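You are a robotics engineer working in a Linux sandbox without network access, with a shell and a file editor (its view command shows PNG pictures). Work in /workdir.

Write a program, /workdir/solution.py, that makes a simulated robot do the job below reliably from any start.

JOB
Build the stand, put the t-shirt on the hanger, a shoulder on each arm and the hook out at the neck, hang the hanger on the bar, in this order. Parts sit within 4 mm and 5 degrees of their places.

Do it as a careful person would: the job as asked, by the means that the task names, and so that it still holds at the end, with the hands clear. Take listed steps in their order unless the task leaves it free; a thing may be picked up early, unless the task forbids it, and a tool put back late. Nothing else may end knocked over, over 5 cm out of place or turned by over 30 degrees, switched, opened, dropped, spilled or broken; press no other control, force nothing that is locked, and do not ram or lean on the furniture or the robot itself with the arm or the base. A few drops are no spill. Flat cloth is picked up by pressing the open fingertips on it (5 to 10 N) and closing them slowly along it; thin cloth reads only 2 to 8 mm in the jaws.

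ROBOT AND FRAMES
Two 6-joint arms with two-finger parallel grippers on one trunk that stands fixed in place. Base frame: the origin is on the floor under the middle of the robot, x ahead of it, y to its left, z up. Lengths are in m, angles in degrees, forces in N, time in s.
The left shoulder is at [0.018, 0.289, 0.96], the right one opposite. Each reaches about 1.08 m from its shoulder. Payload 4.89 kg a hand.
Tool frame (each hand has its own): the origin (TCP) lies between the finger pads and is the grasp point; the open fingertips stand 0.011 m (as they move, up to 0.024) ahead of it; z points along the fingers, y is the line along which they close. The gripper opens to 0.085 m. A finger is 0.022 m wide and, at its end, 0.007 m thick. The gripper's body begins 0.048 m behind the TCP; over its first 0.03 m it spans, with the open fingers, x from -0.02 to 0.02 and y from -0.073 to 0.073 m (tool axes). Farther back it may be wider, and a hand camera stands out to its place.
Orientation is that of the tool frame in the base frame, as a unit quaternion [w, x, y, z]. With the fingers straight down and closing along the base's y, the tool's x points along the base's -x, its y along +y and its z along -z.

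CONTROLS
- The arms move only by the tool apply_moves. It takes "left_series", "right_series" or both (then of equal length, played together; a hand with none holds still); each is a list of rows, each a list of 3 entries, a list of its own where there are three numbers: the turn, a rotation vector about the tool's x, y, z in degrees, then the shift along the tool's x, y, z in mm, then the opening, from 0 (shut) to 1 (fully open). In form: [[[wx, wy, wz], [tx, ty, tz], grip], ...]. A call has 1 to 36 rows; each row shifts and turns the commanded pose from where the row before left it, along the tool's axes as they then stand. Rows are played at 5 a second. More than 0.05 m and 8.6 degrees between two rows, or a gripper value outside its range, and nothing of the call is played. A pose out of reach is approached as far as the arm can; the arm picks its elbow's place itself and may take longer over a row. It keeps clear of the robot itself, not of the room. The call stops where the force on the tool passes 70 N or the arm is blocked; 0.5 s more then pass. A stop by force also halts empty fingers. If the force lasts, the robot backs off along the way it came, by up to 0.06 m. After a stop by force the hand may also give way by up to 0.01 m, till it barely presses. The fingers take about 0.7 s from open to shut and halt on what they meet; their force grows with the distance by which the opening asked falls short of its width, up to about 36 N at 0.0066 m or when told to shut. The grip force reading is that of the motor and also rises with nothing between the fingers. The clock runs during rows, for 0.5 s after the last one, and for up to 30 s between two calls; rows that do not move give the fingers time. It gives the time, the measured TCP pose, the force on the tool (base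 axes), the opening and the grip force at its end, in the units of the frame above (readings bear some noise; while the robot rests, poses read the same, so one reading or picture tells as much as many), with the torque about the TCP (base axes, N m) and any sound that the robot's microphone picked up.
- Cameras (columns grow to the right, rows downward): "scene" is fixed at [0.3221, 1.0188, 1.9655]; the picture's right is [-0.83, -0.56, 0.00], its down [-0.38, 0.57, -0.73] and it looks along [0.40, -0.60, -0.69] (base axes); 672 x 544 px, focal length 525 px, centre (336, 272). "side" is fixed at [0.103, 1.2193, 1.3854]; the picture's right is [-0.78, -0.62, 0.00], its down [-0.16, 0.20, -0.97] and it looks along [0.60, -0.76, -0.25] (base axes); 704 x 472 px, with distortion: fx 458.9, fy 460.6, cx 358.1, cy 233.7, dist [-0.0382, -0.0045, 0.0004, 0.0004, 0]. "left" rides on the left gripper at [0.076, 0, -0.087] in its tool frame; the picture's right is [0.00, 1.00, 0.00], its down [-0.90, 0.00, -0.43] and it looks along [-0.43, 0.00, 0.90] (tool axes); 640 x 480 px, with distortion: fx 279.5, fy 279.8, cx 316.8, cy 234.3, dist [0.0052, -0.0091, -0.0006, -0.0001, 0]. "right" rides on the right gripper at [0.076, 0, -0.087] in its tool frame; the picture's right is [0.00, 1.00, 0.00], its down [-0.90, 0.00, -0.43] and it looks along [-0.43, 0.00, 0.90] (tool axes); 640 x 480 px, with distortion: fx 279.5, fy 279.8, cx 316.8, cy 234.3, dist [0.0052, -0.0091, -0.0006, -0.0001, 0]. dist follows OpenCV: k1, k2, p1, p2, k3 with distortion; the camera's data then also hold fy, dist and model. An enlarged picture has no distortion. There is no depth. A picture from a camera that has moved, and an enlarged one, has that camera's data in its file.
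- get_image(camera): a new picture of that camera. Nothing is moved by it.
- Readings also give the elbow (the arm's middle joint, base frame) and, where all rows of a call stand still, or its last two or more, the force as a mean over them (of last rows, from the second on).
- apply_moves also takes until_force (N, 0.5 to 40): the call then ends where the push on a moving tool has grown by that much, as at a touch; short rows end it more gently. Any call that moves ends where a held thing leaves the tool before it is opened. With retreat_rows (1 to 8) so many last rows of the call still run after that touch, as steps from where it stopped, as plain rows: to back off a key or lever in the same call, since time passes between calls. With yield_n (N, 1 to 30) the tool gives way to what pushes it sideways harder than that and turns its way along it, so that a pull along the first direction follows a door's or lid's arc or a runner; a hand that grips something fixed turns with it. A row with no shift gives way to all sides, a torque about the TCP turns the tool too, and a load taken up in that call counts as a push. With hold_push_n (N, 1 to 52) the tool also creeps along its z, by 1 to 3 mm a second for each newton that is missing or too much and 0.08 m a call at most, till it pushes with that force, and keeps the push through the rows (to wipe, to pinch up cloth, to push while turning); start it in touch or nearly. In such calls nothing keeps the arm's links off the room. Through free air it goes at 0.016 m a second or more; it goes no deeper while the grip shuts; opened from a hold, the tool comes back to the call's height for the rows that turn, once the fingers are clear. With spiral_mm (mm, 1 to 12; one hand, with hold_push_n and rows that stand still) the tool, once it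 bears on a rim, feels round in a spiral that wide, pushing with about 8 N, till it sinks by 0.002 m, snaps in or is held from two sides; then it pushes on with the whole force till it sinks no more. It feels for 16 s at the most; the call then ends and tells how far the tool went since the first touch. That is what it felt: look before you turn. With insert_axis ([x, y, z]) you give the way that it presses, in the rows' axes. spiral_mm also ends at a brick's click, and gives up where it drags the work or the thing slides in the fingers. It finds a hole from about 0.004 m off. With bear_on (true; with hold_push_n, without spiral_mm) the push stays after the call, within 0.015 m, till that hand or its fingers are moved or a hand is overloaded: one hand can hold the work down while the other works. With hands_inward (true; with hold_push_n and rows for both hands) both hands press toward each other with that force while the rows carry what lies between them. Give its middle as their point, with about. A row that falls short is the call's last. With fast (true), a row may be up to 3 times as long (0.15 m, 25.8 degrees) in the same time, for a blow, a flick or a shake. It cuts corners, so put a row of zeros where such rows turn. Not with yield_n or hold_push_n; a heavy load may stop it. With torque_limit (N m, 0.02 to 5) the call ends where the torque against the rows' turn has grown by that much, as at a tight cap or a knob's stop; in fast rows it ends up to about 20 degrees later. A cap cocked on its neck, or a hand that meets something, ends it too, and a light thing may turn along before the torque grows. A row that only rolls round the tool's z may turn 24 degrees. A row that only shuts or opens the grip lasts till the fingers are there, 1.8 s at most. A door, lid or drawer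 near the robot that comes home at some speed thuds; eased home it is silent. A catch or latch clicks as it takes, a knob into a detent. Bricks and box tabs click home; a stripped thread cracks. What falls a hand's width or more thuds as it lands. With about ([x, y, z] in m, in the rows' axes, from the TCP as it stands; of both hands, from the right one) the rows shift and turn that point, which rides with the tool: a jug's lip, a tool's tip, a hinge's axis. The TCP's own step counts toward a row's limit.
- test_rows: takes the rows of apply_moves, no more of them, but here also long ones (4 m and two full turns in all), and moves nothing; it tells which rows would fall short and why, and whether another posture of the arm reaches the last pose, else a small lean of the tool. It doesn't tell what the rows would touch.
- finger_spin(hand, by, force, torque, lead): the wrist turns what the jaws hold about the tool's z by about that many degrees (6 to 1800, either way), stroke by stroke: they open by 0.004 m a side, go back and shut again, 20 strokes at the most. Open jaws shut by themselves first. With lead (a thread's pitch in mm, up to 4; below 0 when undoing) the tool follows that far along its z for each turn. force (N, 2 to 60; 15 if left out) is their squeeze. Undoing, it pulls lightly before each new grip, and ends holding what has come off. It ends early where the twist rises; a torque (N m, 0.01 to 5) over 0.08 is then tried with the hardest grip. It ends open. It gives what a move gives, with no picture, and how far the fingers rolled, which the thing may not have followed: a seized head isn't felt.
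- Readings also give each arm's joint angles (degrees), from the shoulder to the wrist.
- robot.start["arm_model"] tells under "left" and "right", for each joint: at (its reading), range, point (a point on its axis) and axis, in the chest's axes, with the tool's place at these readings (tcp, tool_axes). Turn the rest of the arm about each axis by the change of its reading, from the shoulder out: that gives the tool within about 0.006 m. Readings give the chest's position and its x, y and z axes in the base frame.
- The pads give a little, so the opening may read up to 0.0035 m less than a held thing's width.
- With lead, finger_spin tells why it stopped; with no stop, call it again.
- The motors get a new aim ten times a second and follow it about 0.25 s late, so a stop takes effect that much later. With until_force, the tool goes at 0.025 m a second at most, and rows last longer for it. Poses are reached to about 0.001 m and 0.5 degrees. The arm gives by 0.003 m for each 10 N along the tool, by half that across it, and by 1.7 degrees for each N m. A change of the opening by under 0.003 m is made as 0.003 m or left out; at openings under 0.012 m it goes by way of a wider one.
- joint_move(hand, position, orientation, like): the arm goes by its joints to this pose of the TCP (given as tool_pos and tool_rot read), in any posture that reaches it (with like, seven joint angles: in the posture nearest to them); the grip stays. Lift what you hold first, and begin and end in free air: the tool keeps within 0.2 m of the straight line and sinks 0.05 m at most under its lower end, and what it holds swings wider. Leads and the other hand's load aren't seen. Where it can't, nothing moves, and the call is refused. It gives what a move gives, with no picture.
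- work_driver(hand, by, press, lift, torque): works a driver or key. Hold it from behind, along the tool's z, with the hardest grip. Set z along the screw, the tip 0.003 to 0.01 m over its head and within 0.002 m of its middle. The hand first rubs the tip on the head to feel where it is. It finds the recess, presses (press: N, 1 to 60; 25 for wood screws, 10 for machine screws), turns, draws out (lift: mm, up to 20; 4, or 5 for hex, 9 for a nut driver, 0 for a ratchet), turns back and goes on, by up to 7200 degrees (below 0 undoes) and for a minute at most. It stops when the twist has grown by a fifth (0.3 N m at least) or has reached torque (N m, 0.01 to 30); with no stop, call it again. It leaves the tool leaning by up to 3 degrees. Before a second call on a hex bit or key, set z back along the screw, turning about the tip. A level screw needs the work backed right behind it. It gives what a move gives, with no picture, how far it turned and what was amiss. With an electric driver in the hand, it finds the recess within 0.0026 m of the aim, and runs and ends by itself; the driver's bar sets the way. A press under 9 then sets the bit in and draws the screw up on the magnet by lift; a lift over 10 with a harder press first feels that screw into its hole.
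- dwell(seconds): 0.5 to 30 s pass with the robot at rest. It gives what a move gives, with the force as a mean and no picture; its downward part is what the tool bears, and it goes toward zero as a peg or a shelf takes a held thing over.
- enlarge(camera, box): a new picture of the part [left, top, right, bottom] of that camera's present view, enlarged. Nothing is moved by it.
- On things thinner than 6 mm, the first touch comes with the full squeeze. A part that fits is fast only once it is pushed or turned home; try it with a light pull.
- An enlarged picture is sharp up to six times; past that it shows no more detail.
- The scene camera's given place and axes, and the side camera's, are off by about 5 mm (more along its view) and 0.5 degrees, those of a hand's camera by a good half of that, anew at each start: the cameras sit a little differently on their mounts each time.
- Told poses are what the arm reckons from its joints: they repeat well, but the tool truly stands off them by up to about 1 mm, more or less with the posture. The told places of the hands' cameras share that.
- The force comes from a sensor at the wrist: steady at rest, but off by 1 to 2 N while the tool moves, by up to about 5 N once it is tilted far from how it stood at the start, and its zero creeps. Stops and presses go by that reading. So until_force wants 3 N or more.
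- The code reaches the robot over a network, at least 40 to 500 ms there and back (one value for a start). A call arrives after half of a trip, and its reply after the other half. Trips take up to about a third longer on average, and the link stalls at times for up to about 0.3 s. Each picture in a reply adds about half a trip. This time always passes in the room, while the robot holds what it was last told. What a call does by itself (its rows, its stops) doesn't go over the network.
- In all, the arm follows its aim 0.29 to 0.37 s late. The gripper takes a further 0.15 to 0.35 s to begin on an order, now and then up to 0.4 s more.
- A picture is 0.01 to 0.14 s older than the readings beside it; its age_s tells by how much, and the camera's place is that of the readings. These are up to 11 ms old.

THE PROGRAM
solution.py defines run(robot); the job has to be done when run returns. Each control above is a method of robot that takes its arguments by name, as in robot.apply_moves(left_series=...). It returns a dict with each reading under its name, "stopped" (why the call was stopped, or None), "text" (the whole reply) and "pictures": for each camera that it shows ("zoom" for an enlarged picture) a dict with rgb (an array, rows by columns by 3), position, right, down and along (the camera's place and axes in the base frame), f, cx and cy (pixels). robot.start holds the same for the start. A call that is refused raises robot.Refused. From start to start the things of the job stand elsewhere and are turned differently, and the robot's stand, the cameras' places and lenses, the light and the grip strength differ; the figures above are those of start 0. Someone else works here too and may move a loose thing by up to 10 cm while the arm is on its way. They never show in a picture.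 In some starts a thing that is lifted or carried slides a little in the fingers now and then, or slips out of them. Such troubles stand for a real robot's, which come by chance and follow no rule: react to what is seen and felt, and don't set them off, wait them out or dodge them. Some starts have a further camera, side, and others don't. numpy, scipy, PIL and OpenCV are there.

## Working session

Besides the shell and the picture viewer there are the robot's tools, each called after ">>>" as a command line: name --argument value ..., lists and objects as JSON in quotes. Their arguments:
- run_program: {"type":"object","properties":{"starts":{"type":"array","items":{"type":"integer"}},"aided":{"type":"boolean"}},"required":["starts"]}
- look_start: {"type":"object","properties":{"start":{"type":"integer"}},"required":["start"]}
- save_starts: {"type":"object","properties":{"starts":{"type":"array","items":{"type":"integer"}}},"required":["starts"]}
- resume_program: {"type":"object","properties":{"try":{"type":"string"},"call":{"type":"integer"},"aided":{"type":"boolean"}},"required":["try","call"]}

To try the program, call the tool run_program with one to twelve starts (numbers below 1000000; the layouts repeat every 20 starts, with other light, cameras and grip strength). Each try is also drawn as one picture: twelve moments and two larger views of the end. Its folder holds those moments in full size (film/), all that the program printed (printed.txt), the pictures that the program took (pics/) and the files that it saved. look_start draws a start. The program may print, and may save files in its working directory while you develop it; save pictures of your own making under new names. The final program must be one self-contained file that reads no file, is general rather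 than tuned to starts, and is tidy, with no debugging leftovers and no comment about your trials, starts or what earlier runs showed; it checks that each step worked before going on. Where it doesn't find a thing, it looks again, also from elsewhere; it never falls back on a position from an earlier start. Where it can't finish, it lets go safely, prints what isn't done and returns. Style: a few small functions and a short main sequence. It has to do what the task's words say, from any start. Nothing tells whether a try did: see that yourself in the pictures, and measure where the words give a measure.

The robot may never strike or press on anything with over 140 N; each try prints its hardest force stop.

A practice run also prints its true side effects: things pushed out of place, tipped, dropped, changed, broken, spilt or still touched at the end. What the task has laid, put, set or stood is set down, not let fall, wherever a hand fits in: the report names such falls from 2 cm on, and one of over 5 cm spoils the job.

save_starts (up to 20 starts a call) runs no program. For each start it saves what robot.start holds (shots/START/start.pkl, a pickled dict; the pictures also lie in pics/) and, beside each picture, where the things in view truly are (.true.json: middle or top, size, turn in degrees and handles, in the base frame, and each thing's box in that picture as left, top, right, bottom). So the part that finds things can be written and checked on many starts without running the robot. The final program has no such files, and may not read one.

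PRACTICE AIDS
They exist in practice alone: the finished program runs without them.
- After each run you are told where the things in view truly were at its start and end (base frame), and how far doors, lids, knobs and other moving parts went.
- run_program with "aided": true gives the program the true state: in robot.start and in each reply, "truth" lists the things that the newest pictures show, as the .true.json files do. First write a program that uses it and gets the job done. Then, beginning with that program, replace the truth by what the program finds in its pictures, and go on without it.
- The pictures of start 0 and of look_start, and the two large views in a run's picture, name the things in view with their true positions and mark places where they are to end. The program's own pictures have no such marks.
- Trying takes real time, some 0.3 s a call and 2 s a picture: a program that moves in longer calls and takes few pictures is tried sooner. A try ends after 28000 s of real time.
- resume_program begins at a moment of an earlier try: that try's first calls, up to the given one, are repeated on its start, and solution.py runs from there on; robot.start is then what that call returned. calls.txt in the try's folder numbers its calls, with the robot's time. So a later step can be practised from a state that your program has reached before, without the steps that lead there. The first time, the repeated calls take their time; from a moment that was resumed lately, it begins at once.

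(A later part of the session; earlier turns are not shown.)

```bash
cd /workdir && cat src/g_find.py src/h_hold.py
```

```text
# ---------------------------------------------------------------- finding things

SOCKET_TOP, RACK_HEIGHT, HANGER_HEIGHT = 0.782, 0.746, 0.7425
LONG = ('tube', 'bar')
BASE_FIGURE = [((-0.2, 0), (0.2, 0), 0.036), ((-0.2, -0.11), (-0.2, 0.11), 0.036), ((0.2, -0.11), (0.2, 0.11), 0.036)]
PAD_EDGE = np.array([(-10.5, 42.6, -25), (-10.5, 42.6, 9.5), (10.5, 42.6, 9.5), (10.5, 50, 9.5), (10.5, 50, -28), (10.5, 42.6, -28)]) / 1000
OPEN_PADS = [rod(a, b, 0) for line in (PAD_EDGE, PAD_EDGE * [1, -1, 1]) for a, b in zip(line, line[1:])]


def look_at(rig, hand, target, size, views):
    """Goes to the first of the views (arguments of `sighting`) that is reached and unobstructed; takes a picture."""
    room = Room(rig, hand, gap=None if rig.held[hand] else SPAN)
    blockers = np.vstack([room.arm, room.things])

    def rate(T):
        if slack(q := joints_for(hand, T)) < 0:
            return 0
        eye = placed(T, LENS)
        sight = chain(eye, target + 0.06 * unit(eye - target), 0.003)
        return min(room.ease(T), room.clearances(q)[1:3].min() / 0.05, distances(sight, blockers).min() / 0.01)

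    T = choose((sighting(target, *view) for view in views), rate, f'the {hand} camera has no view of {target.round(2)}')
    travel(rig, hand, T, None if rig.held[hand] else 1)
    return zoom_on(rig, hand, target, size)


def from_above(hand, target, distance):
    return [(distance, outward(hand, target) + yaw, lean, 0, off)
            for lean, off in ((0, 5), (12, 5), (25, 10), (38, 10), (50, 15)) for yaw in (0, 30, -30, 60, -60)]


def overview(rig, shift):
    pics = []
    park(rig, 'right')
    for hand in HANDS:
        for y in (0.12, 0.42) * (not rig.held[hand]):
            travel(rig, hand, tool(np.array([0.66, SIDE[hand] * y, 1.1]) + shift), 1)
            pics.append(rig.picture(hand))
        park(rig, hand)
    return pics


def distinct(parts):
    kept = []
    for part in sorted(parts, key=lambda p: -p.score):
        if all(np.linalg.norm(part.middle - other.middle) > 0.03 for other in kept):
            kept.append(part)
    return kept


def is_eye(part, others):
    """Whether what looks like a joiner is one of the bar's dark eyes."""
    eyes = [placed(other.pose, x * X) for other in others if other.kind == 'bar' for x in (-0.2, 0.2)]
    return part.kind == 'joiner' and any(np.linalg.norm((part.middle - eye)[:2]) < 0.06 for eye in eyes)


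def raise_post(rig, hand, top):
    foot = rig.sockets[hand]
    rig.fixed[hand] = chain([*foot[:2], TABLE], [*foot[:2], top], 0.016 + 0.02 * (top - SOCKET_TOP))


def note_base(rig, view):
    score, T = view.peak(*view.figure('white', BASE_FIGURE, range(20, 162, 2)))
    if score < 0.45:
        raise Failed('the base is not in sight')
    rig.fixed['base'] = carried(T, np.vstack([chain([*a, -0.012], [*b, -0.012], 0.017) for a, b, _ in BASE_FIGURE]))
    for hand in HANDS:
        socket = placed(T, [0.2 * SIDE[hand], 0, SOCKET_TOP - T[2, 3]])
        if hand not in rig.sockets or np.linalg.norm(socket - rig.sockets[hand]) > 0.015:
            rig.sockets[hand] = socket
        raise_post(rig, hand, rig.fixed[hand][-1, 2] if hand in rig.fixed else SOCKET_TOP)


def hangers(view):
    strokes = [((a[0], -a[2] - 0.03), (b[0], -b[2] - 0.03), 0.004) for a, b, _ in SOLIDS['hanger']]
    score, T = view.peak(*view.figure('pink', strokes, range(0, 360, 3)))
    return [Part('hanger', T @ frame(-0.03 * Y, turn(X, 90)), score)] if score > 0.12 else []


def survey(rig, attempt=0):
    """Looks over the table, from elsewhere at each attempt, and notes what lies where."""
    pics = overview(rig, ([0, 0, 0], [-0.08, -0.1, 0.03], [0.02, 0.1, -0.03])[attempt % 3])
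    view = TopView(pics, [0.8, 0, 0.732], (0.45, 0.9), 0.003)
    note_base(rig, view)
    heap = view.point(9 * np.argwhere(ndimage.minimum_filter(view.share['cloth'], 21)[::9, ::9] > 0.6)[:, ::-1])
    rig.fixed['shirt'] = np.column_stack([heap, np.full(len(heap), 0.04)])
    rig.sleeve = np.median(heap, 0) + [-0.08, 0.07, 0] if len(heap) else None
    small = [part for pic in pics for part in small_parts(TopView([pic], [*pic['position'][:2], 0.735] + 0.1 * X, (0.3, 0.36), 0.0012))]
    long = [part for pic in pics for part in rods(TopView([pic], [*pic['position'][:2], RACK_HEIGHT] + 0.2 * X, (0.45, 0.45), 0.003))]
    rig.loose = distinct(long + [part for part in small if not is_eye(part, long)])
    rig.loose += hangers(TopView(pics, [0.9, 0, HANGER_HEIGHT], (0.4, 0.9), 0.003))
    behind = max([rig.sockets['right'][0] + 0.13] + [part.balls()[:, 0].max() for part in long])
    rig.fixed['sheet'] = np.vstack([chain([behind + x, -0.8, z], [behind + x, 0, z], 0.06, 17) for x, z in ((0.085, 0.77), (0.13, 0.86), (0.18, 0.95))])


def parts_round(rig, pic, spot, reach):
    found = []
    for part in small_parts(TopView([pic], [*spot[:2], 0.735], (reach, reach), reach / 200)):
        if part.kind == 'joiner' and part.pose[2, 2] > 0.9:
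            score, pose = edge_fit(pic, part.pose, [rod(0.06, 0.076, 0.0125)], [0.012 * X, 0.012 * Y])
            part = Part('joiner', pose, score - 0.06)
        if part.score > 0.66 and not is_eye(part, rig.loose):
            found.append(part)
    return found


def inspect(rig, hand, part):
    """Looks at a loose part from close by and notes what lies there now; returns the parts of its kind."""
    spot = part.middle
    if part.kind in LONG:
        yaw = wrap(yaw_of(part.pose[:3, 2 if part.kind == 'tube' else 0]), 180)
        views = [(0.36, yaw, lean, roll, 12) for lean in (0, 10, 20, 30) for roll in (90, -90)]
        found = rods(TopView([look_at(rig, hand, spot, 0.9, views)], [*spot[:2], RACK_HEIGHT], (0.33, 0.33), 0.002))
    else:
        across = sorted((wrap(yaw_of(part.pose[:3, 0]) + side - outward(hand, spot)) for side in (90, -90)), key=abs)
        views = [(0.22, outward(hand, spot) + yaw, 35, yaw, 5) for yaw in across if part.kind == 'hook']
        found = parts_round(rig, look_at(rig, hand, spot, 0.18, views + from_above(hand, spot, 0.22)), spot, 0.1)
        if all(p.kind != part.kind for p in found):
            found = parts_round(rig, rig.picture(hand), spot, 0.18)
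    rig.loose = found + [p for p in rig.loose if p is not part and
                         all(np.linalg.norm(p.middle - q.middle) > (0.09 if p.kind in LONG and q.kind in LONG else 0.04) for q in found)]
    return [p for p in found if p.kind == part.kind]


def calibrate(rig, hand):
    """Finds how the hand's camera sits on its mount, from where it sees the open fingertips."""
    rig.jaws(hand, 1, 1)
    T = rig.pose(hand)
    _, seen = edge_fit(zoom_on(rig, hand, T[:3, 3], 0.16), T, OPEN_PADS, 0.011 * T[:3, :3].T, trust=0)
    rig.mounts[hand] += (T - seen)[:3, 3] @ T[:3, :3]


def crossing(pics, points):
    """The point nearest to the lines of sight from each picture's camera through its point."""
    across = [np.eye(3) - np.outer(d, d) for d in (unit(p - pic['position']) for pic, p in zip(pics, points))]
    return np.linalg.solve(sum(across), sum(a @ p for a, p in zip(across, points)))


def locate(pics, T, solids, play, name):
    """Fits a round thing, within +-play of T, in one or two pictures; returns the pose on which they agree."""
    sights = [unit(T[:3, 3] - pic['position']) for pic in pics]
    first = edge_fit(pics[0], T, solids, np.diag(play), [5 * sights[0]], 0.12)[1]
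    if len(pics) == 1:
        score, found = edge_fit(pics[0], first, solids, [*0.002 * spokes(sights[0], 4)[:2], 0.006 * sights[0]], [2 * sights[0]])
    else:
        ray = first[:3, 3] - pics[0]['position']
        ray /= np.linalg.norm(ray / play)
        T = frame(first[:3, 3] + ray * (ray / play @ ((T - first)[:3, 3] / play)), T[:3, :3])
        second = edge_fit(pics[1], T, solids, [1.2 * ray, 0.003 * unit(np.cross(*sights))], [5 * sights[1]], 0.12)[1]
        T = frame(crossing(pics, [first[:3, 3], second[:3, 3]]), T[:3, :3])
        scores, fine = zip(*(edge_fit(pic, T, solids, 0.004 * spokes(sight, 4)[:2], [5 * sight]) for pic, sight in zip(pics, sights)))
        sideways = np.array([unit(np.cross(sight, T[:3, 2])) for sight in sights])
        lean = np.linalg.solve(sideways.T @ sideways + 0.6 * np.eye(3), sum(s * (s @ P[:3, 2]) for s, P in zip(sideways, fine)))
        score = min(scores)
        found = frame(crossing(pics, [P[:3, 3] for P in fine]), Rotation.from_rotvec(np.cross(T[:3, 2], lean)).as_matrix() @ T[:3, :3])
    if score < 0.42:
        raise Failed(f'the {name} is not seen where it should be')
    return found


# ---------------------------------------------------------------- picking, passing and setting down

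WIDTH = {'tube': 0.016, 'joiner': 0.025, 'hook': 0.027, 'head': 0.025, 'bar': 0.016, 'knob': 0.025, 'hanger': 0.005}
ROUND = ('tube', 'joiner', 'head', 'knob')
MEETING_PLACE = np.array([0.66, 0, 1.12])


def grip(point, yaw, lean, roll=0, short=0.004):
    """A tool pose in a part's frame, with the pads' middle a little short of a point."""
    G = tool(point, yaw, lean, roll)
    return shifted(G, -short * G[:3, 2])


def side_grips(kind, hand):
    """Grips from the side, as they are needed high on a post."""
    if kind == 'tube':
        return [grip(s * Z, 0, lean, roll) for lean, roll in ((60, 0), (75, 0), (90, 0), (75, 180), (90, 180))
                for s in (0.125, 0.145, 0.11, 0.165, 0.185, 0.205, 0.225)]
    if kind == 'hook':
        return [grip([0.033, 0, 0.004], -SIDE[hand] * yaw, 90, -90 * SIDE[hand]) for yaw in (90, 100, 80)]
    if kind == 'bar':
        return [grip([0.16, 0, 0.008], yaw, 90, 90) for yaw in (-100, -110, -120)]
    return [grip({'joiner': 0.055, 'head': 0.015, 'knob': 0.016}[kind] * Z, 0, lean) for lean in (90, 105, 75)]


def top_grips(kind):
    if kind == 'hook':
        return [frame(0.007 * Z, turn(X, over)) @ grip([x, 0, 0.001], yaw, lean)
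                for over in (0, 180) for x in (0, 0.032) for yaw, lean in ((0, 20), (180, -20), (0, 0), (180, 0), (0, 35))]
    if kind == 'bar':
        return [grip([x, 0, 0.008], yaw, lean) for x in (0, 0.04, -0.04) for lean in (0, 20) for yaw in (0, 180)]
    return [grip({'joiner': 0.057, 'head': 0.045, 'knob': 0.02}[kind] * Z, 0, lean)
            for lean in {'tube': (), 'joiner': (40, 50), 'head': (15, 30), 'knob': (45,)}[kind]]


def likenesses(part, hand):
    """The poses in which a part looks the same."""
    poses = [part.pose]
    if part.kind in ('tube', 'joiner'):
        poses.append(part.pose @ frame(SOLIDS[part.kind][0][1], turn(Y, 180) @ turn(Z, 180)))
    if part.kind == 'bar':
        poses.append(part.pose @ frame(0 * Z, turn(Z, 180)))
    if part.kind in ROUND and abs(part.pose[2, 2]) > 0.9:
        foot = min(poses, key=lambda T: T[2, 3])[:3, 3]
        poses = [frame(foot, turn(Z, outward(hand, foot) + yaw)) for yaw in (0, 15, -15, 30, -30, 50, -50, 70, -70, 90, -90)]
    return poses


def above_table(T):
    """A tool pose drawn back along the fingers till their tips clear the table."""
    lack = TABLE + 0.0005 - (T[2, 3] + 0.024 * T[2, 2] - 0.011 * abs(T[2, 0]) - 0.022 * abs(T[2, 1]))
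    return shifted(T, max(lack, 0) * T[:3, 2] / T[2, 2])


def opening_for(kind):
    return (WIDTH[kind] + (0.014 if kind in LONG else 0.022)) / SPAN


def holds(rig, hand):
    """Whether the part is still in the hand; forgets it if not."""
    if rig.held[hand] and rig.gap(hand) < 0.003:
        rig.held[hand] = None
    return bool(rig.held[hand])


def held_pose(rig, hand):
    return rig.pose(hand) @ rig.held[hand].pose


def let_go(rig, hand, away=None):
    rig.jaws(hand, min(1, (rig.gap(hand) + 0.02) / SPAN), 2)
    rig.held[hand] = None
    if away is not None:
        rig.go(hand, shifted(rig.pose(hand), away), step=0.025)


def close_on(rig, hand, kind, T):
    """Shuts the jaws on a part that stands at T."""
    if not 0.003 < rig.jaws(hand, 0, 1) < WIDTH[kind] + 0.004:
        let_go(rig, hand, -0.07 * rig.pose(hand)[:3, 2])
        raise Failed(f'the {hand} hand missed the {kind}')
    if kind in ROUND:
        T = T @ frame(0 * Z, turn(Z, yaw_of(rig.pose(hand)[:3, 2] @ T[:3, :3])))
    rig.held[hand] = Part(kind, np.linalg.inv(rig.pose(hand)) @ T)


def pickups(rig, part, hand):
    """(ease, part pose, grip) of the ways in which a hand can take a part where it lies."""
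    room = Room(rig, hand, gap=opening_for(part.kind) * SPAN, beside=NOTHING, without=[part, 'shirt'])
    for G, P in product(side_grips(part.kind, hand) + top_grips(part.kind), likenesses(part, hand)):
        T = P @ G
        if T[2, 2] < -0.6 and abs(T[2, 1]) < 0.1:
            T = above_table(T)
            if (ease := room.ease(T, shifted(T, 0.08 * Z))) > 0:
                yield ease, P, np.linalg.inv(P) @ T


def pick(rig, hand, part, P, G):
    T = P @ G
    above = shifted(T, 0.08 * (Z - T[2, 1] * T[:3, 1]))
    travel(rig, hand, above, opening_for(part.kind))
    if rig.go(hand, T, step=0.005, options=dict(until_force=6)) and rig.pose(hand)[2, 3] > T[2, 3] + 0.004:
        rig.go(hand, above)
        raise Failed(f'something is in the way to the {part.kind}')
    close_on(rig, hand, part.kind, P)
    rig.loose.remove(part)
    if rig.go(hand, shifted(T, 0.09 * Z), step=0.02) or not holds(rig, hand):
        raise Failed(f'the {part.kind} slipped')


def meetings(rig, giver, kind, G, wanted):
    """(ease, giver's pose, taker's pose) of the ways to pass a part held by grip G to one of the wanted grips."""
    taker = OTHER[giver]
    for G2, b, a in product(wanted, (35, 20, 50, 0), (35, 50, 20, 65) if kind in ROUND else (None,)):
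        if kind == 'tube' and abs(G2[2, 3] - G[2, 3]) < 0.05:
            continue
        spin = -SIDE[taker] * b - yaw_of(G2[:3, 2])
        place = MEETING_PLACE - G2[2, 3] * Z
        over = turn(G2[:3, 2], 180 if G[2, 2] > 0.6 else 0)
        giving = frame(place, turn(Z, spin if a is None else -SIDE[giver] * a) @ over) @ G
        taking = frame(place, turn(Z, spin) @ over) @ G2
        if slack(q := joints_for(giver, giving)) > 8:
            room = Room(rig, taker, gap=0.04, beside=arm_balls(giver, q, WIDTH[kind], NOTHING))
            if (ease := room.ease(taking, shifted(taking, -0.07 * taking[:3, 2]))) > 0:
                yield ease, giving, taking


def take_over(rig, taker, T):
    """The taker grips, at the pose T, the part that the other hand holds."""
    part = rig.held[OTHER[taker]]
    travel(rig, taker, shifted(T, -0.07 * T[:3, 2]), 0.45)
    if not holds(rig, OTHER[taker]) or rig.go(taker, T, step=0.005, options=dict(until_force=8)):
        rig.go(taker, shifted(T, -0.07 * T[:3, 2]))
        raise Failed(f'the {part.kind} is not where the {taker} hand reached for it')
    close_on(rig, taker, part.kind, rig.pose(OTHER[taker]) @ part.pose)


def hand_over(rig, giver, giving, taking):
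    park(rig, OTHER[giver])
    travel(rig, giver, giving)
    take_over(rig, OTHER[giver], taking)
    let_go(rig, giver, -0.08 * giving[:3, 2])
    park(rig, giver)


def set_down(rig, hand):
    """Puts the held part on a free spot of the table that both hands reach."""
    kind, G = rig.held[hand].kind, np.linalg.inv(rig.held[hand].pose)
    park(rig, OTHER[hand])
    room = Room(rig, hand, gap=0.05, load=NOTHING)
    ahead = (rig.sockets['left'][0] + rig.sockets['right'][0]) / 2

    def rate(P):
        balls = Part(kind, P).balls()
        free = min(distances(balls, room.things).min() / 0.06, (balls[:, 0].min() - ahead + 0.3) / 0.02)
        return min(free, room.ease(above_table(P @ G), shifted(P @ G, 0.08 * Z))) if free > 0 else 0

    spots = product(RESTS[kind], (0, 0.06, -0.06, 0.12, -0.12, 0.2, -0.2), (0.22, 0.17, 0.26), (0, 30, -30, 60, -60, 90, -90, 135, -135, 180))
    poses = (frame([ahead - back, y, TABLE], turn(Z, outward(hand, [ahead - back, y, 0]) + yaw)) @ rest for rest, y, back, yaw in spots)
    P = choose((shifted(P, (P[:3, 3] - middle_of(kind, P)) * [1, 1, 0]) for P in poses if (P @ G)[2, 2] < -0.5), rate, f'no room to set the {kind} down')
    travel(rig, hand, shifted(P @ G, 0.08 * Z))
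    rig.go(hand, shifted(P @ G, 0.02 * Z), step=0.02)
    rig.go(hand, shifted(P @ G, -0.01 * Z), step=0.002, options=dict(until_force=4))
    let_go(rig, hand, 0.09 * Z)
    rig.loose.append(Part(kind, P))
```

```bash
cd /workdir && cat src/i_stand.py src/j_shirt.py
```

```text
# ---------------------------------------------------------------- building the stand

class Joint:
    """Where a part goes on a post: the heights of the mouth that it enters and of its seat, and the mouth's shape."""

    def __init__(self, kind, mouth, seat, shape):
        self.kind, self.mouth, self.seat, self.shape = kind, mouth, seat, shape


TUBE_END = [rod(-0.04, 0, 0.008)]
JOINTS = [Joint('tube', SOCKET_TOP, 0.732, [rod(0, 0.0001, 0.00845), rod(-0.03, 0, 0.0143)]),
          Joint('joiner', 1.067, 1.032, TUBE_END),
          Joint('tube', 1.108, 1.073, [rod(0, 0.0001, 0.00845), rod(-0.04, 0, 0.0125)]),
          Joint('hook', 1.408, 1.108, TUBE_END),
          Joint('head', 1.408, 1.372, TUBE_END)]
BAR_JOINT = Joint('bar', 1.444, 1.415, [rod(-0.029, 0, 0.004), rod(-0.05, -0.029, 0.0125)])
KNOB_JOINT = Joint('knob', 1.444, 1.431, [rod(-0.013, 0, 0.004), rod(-0.029, -0.013, 0.0135), rod(-0.013, -0.029, 0.0135)])
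HOVER, BAR_HEIGHT = 0.035, 1.423
GIVE = 0.0005  # how far a level hand gives for each N
BAR_GIVE = 0.008  # how far the bar's far eye gives in the grip for each N m
LEAN_RATE = 125  # by how many degrees a leaning post's head tilts for each m that it stands aside
PECKS = [0 * X] + [0.002 * heading(a) for a in (0, 180, 60, 240, 120, 300)]


def on_post(rig, hand, height):
    return np.r_[rig.sockets[hand][:2], height]


def seatings(rig, hand, joint, G):
    """(ease, pose at the mouth) of the ways in which a hand can seat a part that it holds by grip G."""
    room = Room(rig, hand, gap=0.045, load=NOTHING, beside=NOTHING, without=[hand, 'bar'])
    mouth = on_post(rig, hand, joint.mouth)
    if joint.kind in ROUND:
        yaws = [outward(hand, mouth) - SIDE[hand] * yaw for yaw in (0, -12, 12, -25, 25, -40, 40)]
    else:
        yaws = [yaw_of(rig.sockets[hand] - rig.sockets[OTHER[hand]])]
    for yaw in yaws:
        P = frame(mouth - (0.2 * heading(yaw) if joint is BAR_JOINT else 0), turn(Z, yaw))
        if (ease := room.ease(shifted(P @ G, 0.025 * Z), shifted(P @ G, (joint.seat - joint.mouth) * Z))) > 0:
            yield ease, P


def easiest(ways):
    """The first of (ease, ...) tuples with room to spare, else the easiest; (0,) if there is none."""
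    return choose(iter_chain(ways, [(0.0,)]), lambda way: way[0] + 1e-9, '')


def passing(rig, giver, joint, G):
    taker = OTHER[giver]
    wanted = (G2 for G2 in side_grips(joint.kind, taker) if easiest(seatings(rig, taker, joint, G2))[0] > 0.3)
    return easiest(meetings(rig, giver, joint.kind, G, wanted))


def plans(rig, joint, server):
    """(ease, hand, part, part pose, grip) of the ways to get a part into the server's hand."""
    for hand in (server, OTHER[server]):
        onward = {}
        for part in sorted((p for p in rig.loose if p.kind == joint.kind), key=lambda p: -p.middle[1] * (1 if p.kind == 'tube' else SIDE[hand])):
            for ease, P, G in pickups(rig, part, hand):
                key = G.round(3).tobytes()
                if key not in onward:
                    onward[key] = (easiest(seatings(rig, hand, joint, G)) if hand == server else passing(rig, hand, joint, G))[0]
                yield min(ease, onward[key] + 0.01 * ease), hand, part, P, G


def fetch(rig, joint, server):
    """Picks up a part for the joint, after a fresh look at it; returns the hand that has it."""
    seen, last = [], []
    for attempt in range(9):
        ease, *plan = easiest(plans(rig, joint, server))
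        unseen = [part for part in rig.loose if part.kind == joint.kind and part not in seen]
        if not ease and not unseen:
            survey(rig, attempt)
            continue
        hand, part = plan[:2] if ease else (HANDS[int(unseen[0].middle[1] < 0)], unseen[0])
        park(rig, OTHER[hand])
        if ease and part in last and np.linalg.norm(part.middle - looked) < 0.025:
            pick(rig, *plan)
            return hand
        looked, last = part.middle, inspect(rig, hand, part)
        seen += last
    raise Failed(f'no {joint.kind} is to be had')


def bring(rig, joint, server):
    """Gets a part into the server's hand, held so that it can be seated; returns its pose at the mouth."""
    for _ in range(5):
        hand = next((h for h in HANDS if holds(rig, h)), None) or fetch(rig, joint, server)
        G = np.linalg.inv(rig.held[hand].pose)
        ease, *poses = easiest(seatings(rig, hand, joint, G))
        if hand == server and ease:
            return poses[0]
        ease, *poses = passing(rig, hand, joint, G) if hand != server else (0,)
        if ease:
            hand_over(rig, hand, *poses)
        else:
            set_down(rig, hand)
    raise Failed(f'the {server} hand gets no good hold of the {joint.kind}')


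def views_of(rig, hand, point, count):
    """Pictures of a point from different sides: by this hand's camera if it shows the point, and by the other hand's."""
    other, own = OTHER[hand], camera_at(rig, hand, rig.pose(hand))
    pics = [zoom_on(rig, hand, point, 0.15)] if in_view(own, point - 0.025 * Z) and in_view(own, point + 0.025 * Z) else []

    def likeness(way):
        return max([0.62] + [tool(point, *way)[:3, 2] @ unit(point - pic['position']) for pic in pics])

    while len(pics) < count:
        ways = sorted(product(np.array([60, 70, 50, 40, 30, 20, 10]) * SIDE[hand] + rig.random.uniform(-5, 5), (65, 80, 102, 52)), key=likeness)
        views = [(distance, *way, SIDE[other] * roll, off)
                 for way in ways if likeness(way) < 0.9 for distance, roll, off in product((0.3, 0.4), (0, 45, 90), (25, 12))]
        pics.append(look_at(rig, other, point, 0.17, views))
    return pics


def compare(rig, hand, post, joint, end, views=2):
    """The poses of a post's mouth and of the held part's end above it. Both come from the same pictures, whose errors cancel."""
    mouth, lean = on_post(rig, post, joint.mouth), 0.015 + 0.045 * (joint.mouth - SOCKET_TOP)
    pics = views_of(rig, hand, (mouth + end[:3, 3]) / 2, views)
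    return (locate(pics, frame(mouth), joint.shape, [lean, lean, 0.004], f'top of the {post} post')[:3, 3],
            locate(pics, end, ENDS[joint.kind], [0.03 if joint is BAR_JOINT else 0.014, 0.014, 0.012], joint.kind))


def forward(T):
    return heading(yaw_of(T[:3, 2]))


@contextmanager
def hovering(rig, hand, P):
    """Brings the held part from the front to just above the pose P, and draws the hand back afterwards."""
    T = shifted(P, HOVER * Z) @ np.linalg.inv(rig.held[hand].pose)
    park(rig, OTHER[hand])
    travel(rig, hand, shifted(T, -0.07 * forward(T)))
    try:
        if not holds(rig, hand) or rig.go(hand, T, step=0.02):
            raise Failed('the part slipped')
        yield
    finally:
        rig.go(hand, shifted(rig.pose(hand), -0.07 * forward(T)), step=0.025)


def feel_in(place, depth=0.01, force=4):
    """Pecks round a mouth till the part goes in. `place` moves it by an offset from there and returns its height."""
    for spot in PECKS:
        place(spot + 0.004 * Z, step=0.01)
        if place(spot - depth * Z, step=0.0012, options=dict(until_force=force)) < -0.62 * depth:
            return spot
        place(spot + 0.004 * Z, step=0.01)
    place(HOVER * Z, step=0.01)
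    raise Failed('the part does not go in')


def placer(rig, hand, P):
    G = np.linalg.inv(rig.held[hand].pose)

    def place(offset, **how):
        rig.go(hand, shifted(P, offset) @ G, **how)
        return (rig.pose(hand) @ np.linalg.inv(G))[2, 3] - P[2, 3]

    return place


def slide_home(rig, hand, place, way):
    """Lowers a part along `way` till it bears on its seat, and opens the jaws."""
    for force in (6, 14):
        place(way + 0.006 * Z, step=0.004, options=dict(until_force=force))
        above = place(way - 0.012 * Z, step=0.0012, options=dict(until_force=force)) - way[2]
        if above < 0.005 or not holds(rig, hand):
            break
    if holds(rig, hand) and not -0.01 < above < 0.02:
        place(HOVER * Z, step=0.01)
        raise Failed(f'the {rig.held[hand].kind} finds no seat')
    let_go(rig, hand)


def press_from_above(rig, hand, top):
    """Presses on a knob with the side of the shut fingers, harder each time; tells whether it snapped home."""
    T = tool(top + 0.011 * Z, yaw_of(rig.pose(hand)[:3, 2]), 90)
    rig.go(hand, shifted(T, 0.015 * Z - 0.07 * T[:3, 2]), rest=2, grips={hand: 0})
    rig.go(hand, shifted(T, 0.015 * Z))
    for force in (40, 55):
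        down = shifted(T, -(0.005 + force * GIVE) * Z)
        rig.go(hand, [down] * 4 + [shifted(T, 0.015 * Z)], step=0.003)
        if done := 'snap' in rig.now['text']:
            break
    rig.go(hand, [shifted(T, 0.02 * Z), shifted(T, 0.02 * Z - 0.07 * T[:3, 2])], step=0.02)
    return done


def enter(rig, hand, joint, P):
    """Lines the hovering part up with its mouth and starts it there; returns its pose at the mouth."""
    for _ in range(3):
        mouth, end = compare(rig, hand, hand, joint, held_pose(rig, hand))
        rig.held[hand] = Part(joint.kind, np.linalg.inv(rig.pose(hand)) @ end)
        P = frame(mouth, P[:3, :3])
        placer(rig, hand, P)(HOVER * Z, step=0.02)
        if np.linalg.norm((mouth - end[:3, 3])[:2]) < 0.007:
            park(rig, OTHER[hand])
            return shifted(P, feel_in(placer(rig, hand, P), 0.006 if joint is KNOB_JOINT else 0.01, 9 if joint.mouth == SOCKET_TOP else 4))
    raise Failed(f'the {joint.kind} does not line up')


def mount(rig, hand, joint):
    """Puts one part on a post."""
    P = bring(rig, joint, hand)
    with hovering(rig, hand, P):
        P = enter(rig, hand, joint, P)
        if joint.mouth == SOCKET_TOP:
            rig.sockets[hand] = np.r_[P[:2, 3], SOCKET_TOP]
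        way = on_post(rig, hand, P[2, 3] + joint.seat - joint.mouth) - P[:3, 3]
        slide_home(rig, hand, placer(rig, hand, P), way)
        if joint.kind == 'hook':
            rig.fixed[hand, 'hook'] = Part('hook', shifted(P, way)).balls()
    raise_post(rig, hand, max(rig.fixed[hand][-1, 2], joint.seat + max(b[2] for _, b, _ in SOLIDS[joint.kind])))


def mount_knob(rig, hand):
    P = bring(rig, KNOB_JOINT, hand)
    with hovering(rig, hand, P):
        upright = (P - enter(rig, hand, KNOB_JOINT, P))[:3, 3] * [1, 1, 0]
        if np.linalg.norm(upright) > 0.004:
            rig.go(hand, shifted(rig.pose(hand), upright), step=0.003, options=dict(until_force=5))
        rig.go(hand, shifted(rig.pose(hand), -0.04 * Z), step=0.0012, options=dict(until_force=30))
        done = 'snap' in rig.now['text']
        let_go(rig, hand, 0.015 * Z)
    if not done and not press_from_above(rig, hand, P[:3, 3] + 0.018 * Z):
        print(f'the {hand} knob did not click')
    raise_post(rig, hand, KNOB_JOINT.seat + 0.031)


def bar_between(left, right, up=Z):
    """The pose of the bar whose eyes are in line with two points, with the left eye's foot on the first."""
    along = unit(left - right)
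    across = unit(np.cross(up, along))
    return frame(left - 0.2 * along, np.column_stack([along, across, np.cross(along, across)]))


def measure_bar(rig):
    """Finds where along it the left hand holds the bar, and how its eyes are rolled."""
    travel(rig, 'left', frame(MEETING_PLACE + 0.15 * Z, turn(Z, 90)) @ np.linalg.inv(rig.held['left'].pose))
    eye = held_pose(rig, 'left') @ frame(0.2 * X)
    pic = zoom_on(rig, 'left', placed(eye, 0.008 * Z), 0.11)
    for play in (0.025, 0.002):
        _, eye = edge_fit(pic, eye, ENDS['bar'], np.diag([play, 0.005, 0.002]) @ eye[:3, :3].T, [14 * eye[:3, 0]])
    rig.held['left'] = Part('bar', np.linalg.inv(rig.pose('left')) @ eye @ frame(-0.2 * X))


def far_eye_placer(rig, near, far):
    """As `placer`, for the bar's right eye over the pin `far`, while its left eye rides on the other pin at `near`."""
    G, free = np.linalg.inv(rig.held['left'].pose), rig.torque('left')

    def place(offset, **how):
        left, right = near + min(offset[2] + 0.01, 0) * Z, far + offset
        rig.go('left', bar_between(right + 0.4 * unit(left - right), right) @ G, swing=0.3, **how)
        borne = (free - rig.torque('left')) @ unit(np.cross(left - right, Z))
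        return placed(rig.pose('left') @ np.linalg.inv(G), -0.2 * X)[2] - far[2] + max(borne, 0) * BAR_GIVE

    return place


def mount_bar(rig):
    """Puts the bar's left eye on its pin, then the right one, and lowers the bar."""
    P = bring(rig, BAR_JOINT, 'left')
    measure_bar(rig)
    with hovering(rig, 'left', P @ frame(0.004 * Z, turn(Y, 1.2))):
        bar = held_pose(rig, 'left')
        near, left = compare(rig, 'left', 'left', BAR_JOINT, bar @ frame(0.2 * X), 1)
        far, right = compare(rig, 'left', 'right', BAR_JOINT, bar @ frame(-0.2 * X))
        bar = bar_between(left[:3, 3], right[:3, 3], bar[:3, 2] + right[:3, 2])
        far += placed(bar, -0.2 * X) - right[:3, 3]
        rig.held['left'] = Part('bar', np.linalg.inv(rig.pose('left')) @ bar)
        place = placer(rig, 'left', bar_between(near, far + 0.016 * Z))
        place(HOVER * Z, step=0.02, swing=1.5)
        near = near + feel_in(place) - 0.01 * Z
        try:
            lower = far_eye_placer(rig, near, far)
            slide_home(rig, 'left', lower, feel_in(lower, 0.007) + (BAR_JOINT.seat - BAR_JOINT.mouth) * Z)
        except Failed:
            place(HOVER * Z, step=0.01, swing=1.5)
            raise
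    rig.fixed['bar'] = chain(*(on_post(rig, h, BAR_HEIGHT) for h in HANDS), 0.02)


def adjust(rig, hand, room, grips, askew, right):
    """Takes a mounted part by one of the grips and moves it from one pose to another."""
    G = choose(grips, lambda G: room.ease(askew @ G, right @ G), f'the part is out of the {hand} hand\'s reach')
    travel(rig, hand, askew @ G @ frame(-0.07 * Z), 0.5)
    rig.go(hand, askew @ G, step=0.02)
    rig.jaws(hand, 0, 1)
    rig.go(hand, right @ G, step=0.004, swing=2)
    rig.jaws(hand, 0.5, 1)
    rig.go(hand, right @ G @ frame(-0.07 * Z), step=0.02)


def aim_hook(rig, hand):
    """Looks at a side hook from above and turns it on its post till it points straight outward."""
    P = frame(on_post(rig, hand, JOINTS[3].seat + 0.001), turn(Z, yaw_of(rig.sockets[hand] - rig.sockets[OTHER[hand]])))
    spot, room = placed(P, 0.025 * X), Room(rig, hand, gap=0.04, without=[hand, (hand, 'hook')])
    views = [(distance, yaw * SIDE[hand], lean, 0, 20) for lean in (35, 45, 55) for distance in (0.26, 0.34) for yaw in (-15, -30, 0, 15)]
    for _ in range(4):
        pic = look_at(rig, hand, spot, 0.15, views)
        score, seen = edge_fit(pic, P @ frame(0 * X, turn(Y, 6)), SOLIDS['hook'] + ENDS['hook'][:1], [0.016 * X, 0.01 * Y], [25 * Z])
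        off = wrap(yaw_of(seen[:3, 0]) - yaw_of(P[:3, 0]))
        if score < 0.4 or abs(off) < 2:
            break
        right = frame(seen[:3, 3], P[:3, :3])
        adjust(rig, hand, room, [shifted(G, -0.002 * Z) for G in side_grips('hook', hand)], right @ frame(0 * Z, turn(Z, off)), right)
    park(rig, hand)


def rail(rig):
    """The pose that the bar's middle has on upright posts, with y along the bar."""
    left, right = (on_post(rig, hand, BAR_HEIGHT) for hand in HANDS)
    return frame((left + right) / 2, turn(Z, yaw_of(left - right) - 90))


def measure_rail(rig):
    B = rail(rig)
    views = [(distance, yaw, lean, 0, 25) for lean in (125, 115) for distance in (0.3, 0.4, 0.5) for yaw in (-35, -45, -25, -55)]
    pic = look_at(rig, 'left', placed(B, 0.07 * Y), 0.35, views)
    score, B = edge_fit(pic, B, [rod(y * Y, (y + 0.05) * Y, 0.008) for y in np.linspace(-0.13, 0.12, 6)], [0.05 * B[:3, 0]], [6 * Z])
    if score < 0.2:
        raise Failed('the bar is not seen where it should be')
    return B


def straighten(rig):
    """The posts have play in their joints: draws the bar over the sockets till they stand upright."""
    upright = rail(rig)
    grips = [frame(-0.008 * Z, turn(Z, 90)) @ G for G in side_grips('bar', 'left')]
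    for attempt in range(4):
        off = np.linalg.inv(upright) @ measure_rail(rig)
        if abs(off[0, 3]) + 0.2 * abs(off[0, 1]) < 0.005:
            break
        leaning = upright @ off @ frame(0 * Z, turn(Y, LEAN_RATE * off[0, 3]))
        adjust(rig, 'left', Room(rig, 'left', gap=0.045, without=['left', 'bar']), grips, leaning, upright)
    park(rig, 'left')


def persist(rig, step, *args):
    """Tries a step up to five times; after a failure it looks over the table anew, unless the part is still in hand."""
    def once(rig, attempt):
        in_hand = [hand for hand in HANDS if holds(rig, hand)]
        if attempt and (not in_hand or attempt == 2):
            survey(rig, attempt)
        step(rig, *args)

    retry(rig, once, 5)


def build_stand(rig):
    for hand in HANDS:
        calibrate(rig, hand)
    retry(rig, survey, 3)
    for joint, hand in product(JOINTS, HANDS):
        persist(rig, mount, hand, joint)
    persist(rig, mount_bar)
    for step, hand in product((mount_knob, aim_hook), HANDS):
        persist(rig, step, hand)
    persist(rig, straighten)


# ---------------------------------------------------------------- spreading the shirt

SLEEVE_UP = tool([0.6, 0.24, 1.4], -20, 15, 28)
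NECK_LEVEL = SLEEVE_UP[:3, 3] + [0.002, 0.008, -0.317]  # under the held sleeve, as high as the neck hangs
FINGERTIP, COLLAR_HEIGHT = 0.024, 0.05
# Headings and offsets of the jaws: beside the edge of an open neck, or right into a narrow one.
PINCHES = [(122, [0, 0, 0]), (148, [0.005, -0.008, 0.008]), (135, [0, -0.004, 0.012]), (115, [-0.005, 0.002, 0.002])]


def has_cloth(rig, hand):
    return 0.0005 < rig.gap(hand) < 0.012


def bench(rig):
    """Where the collar is laid down: x runs toward the hem, y toward the sleeve that the left hand holds."""
    B = rail(rig)
    return frame([B[0, 3] - 0.3, 0.02, TABLE], turn(Z, -8) @ B[:3, :3])


def sleeve_in(pics, near):
    """The corner of the cloth that lies nearest to the left hand."""
    view = TopView(pics, [*near[:2], 0.733], (0.3, 0.3), 0.002)
    cloth = ndimage.binary_opening(ndimage.binary_closing(view.share['purple'] > 0.9, iterations=2), iterations=3)
    labels, count = ndimage.label(cloth)
    sizes = np.bincount(labels.ravel())[1:] * view.pixel ** 2
    if not count or sizes.max() < 0.012:
        raise Failed('the shirt is not in sight')
    heap = view.point(np.argwhere(labels == 1 + sizes.argmax())[:, ::-1])
    reach = heap @ heading(135)
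    return heap[reach > reach.max() - 0.008].mean(0) + [-0.002, 0.008, 0]


def hoist_sleeve(rig, attempt):
    """Pinches the tip of the sleeve and draws it up till the shirt hangs free."""
    if rig.sleeve is None:
        survey(rig, attempt)
    near, rig.sleeve, rig.fixed['shirt'] = rig.sleeve, None, NOTHING
    spots = near - 0.07 * Y, near + 0.07 * Y
    rig.sleeve = sleeve_in([look_at(rig, 'left', spot, 0.9, from_above('left', spot, 0.36)) for spot in spots], near + [0.08, -0.07, 0])
    T = tool([*rig.sleeve[:2], TABLE + FINGERTIP], 135)
    travel(rig, 'right', neck_view(75), 1)
    travel(rig, 'left', shifted(T, 0.1 * Z), 0.6)
    rig.go('left', [shifted(T, 0.02 * Z), T], step=0.03)
    rig.jaws('left', 0, 1)
    if has_cloth(rig, 'left'):
        rig.go('left', [shifted(T, 0.256 * Z), tool(SLEEVE_UP[:3, 3] + 0.12 * Y, 45, 8), SLEEVE_UP], step=0.048, swing=8.5, rest=8)
    if not has_cloth(rig, 'left'):
        let_go(rig, 'left', 0.1 * Z)
        raise Failed('the left hand has no hold of the sleeve')


def put_sleeve_down(rig):
    """Lets the hanging shirt down on the table and draws the sleeve out to the left, where it can be taken anew."""
    x = bench(rig)[0, 3]
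    way = [tool([x + 0.08, 0.3, 1.3], 20, 8), tool([x + 0.1, 0.36, 0.95], 90), tool([x + 0.04, 0.62, TABLE + 0.035], 135)]
    rig.go('left', way, step=0.048, swing=8.5)
    rig.sleeve = way[-1][:3, 3]
    let_go(rig, 'left', 0.1 * Z)


def neck_view(yaw):
    return sighting(NECK_LEVEL - 0.055 * Y, 0.24, yaw, 90, 0, 25)


def cloth_on(pic, grid):
    """Which points of a grid a picture shows as cloth, and how bright."""
    pixels = project(pic, grid)
    r, g, b = np.moveaxis(cv2.GaussianBlur(sample(pic['rgb'].astype(np.float32), pixels), (0, 0), 1), -1, 0)
    return (r > 1.35 * g) & (b > 0.88 * g - 3) & (sample(pic['clear'], pixels) > 0.99), r


def lip_in(pic, spots):
    """For each of the spots at the neck's level, how clearly a picture shows the right edge of a dark, slanting slit there."""
    middle = NECK_LEVEL - 0.055 * Y
    ahead, toward = middle - pic['position'], spots - pic['position']
    across = unit(np.cross(ahead, Z))
    down, right = np.mgrid[-12:13, -130:130][..., None] / 1000
    darkness = []
    for slant in np.arange(-0.2, 0.9, 0.15):
        cloth, red = cloth_on(pic, middle + (right + slant * down) * across - down * Z)
        darkness.append((cloth * np.log(np.clip(np.median(np.r_[red[cloth], 1]) / (red + 1), 1, 4))).mean(0))
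    edges = ndimage.correlate1d(darkness, [0.15, 0.2, 0.3, 0.35, 0, -0.45, -0.35, -0.2, 0]).max(0)
    return np.interp((toward @ across) * (ahead @ ahead) / (toward @ ahead), right[0, :, 0], edges)


def find_neck(rig):
    """The middle of the collar's back edge; None if it is hidden."""
    spots = NECK_LEVEL + np.array([radius * heading(yaw) for radius in np.arange(0.03, 0.09, 0.001) for yaw in range(-170, -10)])
    scores = []
    for yaw in (75, 50, 25):
        rig.go('right', neck_view(yaw), step=0.048, swing=8.5, grips={'right': 1})
        scores.append(lip_in(rig.picture('right'), spots))
    best = np.sum(scores, 0).argmax()
    return spots[best] if np.median(scores, 0)[best] > 0.6 else None


def face_neck(rig):
    """Turns the hanging shirt till its neck faces the right hand; returns where the neck is."""
    for search in (60, -120, 60):
        neck = find_neck(rig)
        off = search if neck is None else -82 - yaw_of(neck - NECK_LEVEL)
        if abs(off) <= 35:
            return neck
        roll = yaw_of(rig.pose('left')[:3, 0] @ SLEEVE_UP[:3, :3]) - off
        rig.go('left', SLEEVE_UP @ frame(0 * Z, turn(Z, np.clip(roll, -110, 70))), swing=8.5, rest=10)
    raise Failed('the neck is not in sight')


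def pinch_collar(rig, neck, yaw, offset):
    """Puts one finger into the neck, slides it down toward the shoulder seam and shuts the jaws on the collar's back.

    Tells whether they hold a single layer."""
    T = tool(neck, yaw_of(neck - NECK_LEVEL) + yaw, 90, -22) @ frame(offset)
    way = [0, 0, -0.006], [0, -0.012, -0.004], [0.004, -0.013, 0.01], [0.035, -0.014, 0.01]
    rig.go('right', [T @ frame(-0.085 * Z), T @ frame(-0.05 * Z)], step=0.048, grips={'right': 0.27})
    rig.go('right', [T @ frame(p) for p in way], step=0.015)
    if rig.jaws('right', 0, 1) <= 0.0022 and has_cloth(rig, 'right'):
        return True
    let_go(rig, 'right', -0.12 * T[:3, 2])
    return False


def collar_up(rig):
    return bench(rig) @ tool([0, 0, COLLAR_HEIGHT + FINGERTIP], 90, 45)


def lay_down(rig):
    """Lays the shirt on its front, with the neck toward the robot, and lets go of the sleeve."""
    span = np.linalg.norm((rig.pose('left') - rig.pose('right'))[:3, 3]) - 0.012
    wide, W = np.sqrt(span ** 2 - 0.1 ** 2) - 0.01, bench(rig)
    way = [(0.155, 0.52, 0), (0.19, 0.36, 0), (0.185, 0.245, 0), (0.09, 0.11 + COLLAR_HEIGHT, 0.4), (0, COLLAR_HEIGHT, 1)]
    left = [W @ tool([x + 0.08 * f, wide, FINGERTIP + max(z - 0.1 * (1 - f), 0.03)], -25, 30, 30 - 60 * f) for x, z, f in way]
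    right = [W @ tool([x, 0, FINGERTIP + z], 70 + 20 * f, 45 - 15 * f) for x, z, f in way]
    rig.move(step=0.048, swing=8.5, rest=3, left=[shifted(blend(rig.pose('left'), left[0], 0.4), [0, 0.04, 0.03]), left[0]],
             right=[blend(rig.pose('right'), right[0], 0.5), right[0]])
    if not has_cloth(rig, 'right') or rig.move(step=0.03, left=left[1:] + left[-1:], right=right[1:] + [collar_up(rig)]):
        raise Failed('the shirt slipped')
    rig.sleeve = left[-1][:3, 3]
    rig.jaws('left', 0.6, 1)
    rig.go('left', shifted(left[-1], [-0.03, 0.04, 0.1]), step=0.048)


def open_neck(rig, attempt):
    """Gets the shirt to lie on its front, with the back of its collar held up by the right hand."""
    retry(rig, hoist_sleeve, 3)
    try:
        if not any(pinch_collar(rig, face_neck(rig), *pinch) for pinch in PINCHES):
            raise Failed('the right hand missed the collar')
        lay_down(rig)
    except Failed:
        let_go(rig, 'right', [-0.03, -0.12, 0.1])
        put_sleeve_down(rig)
        raise
```

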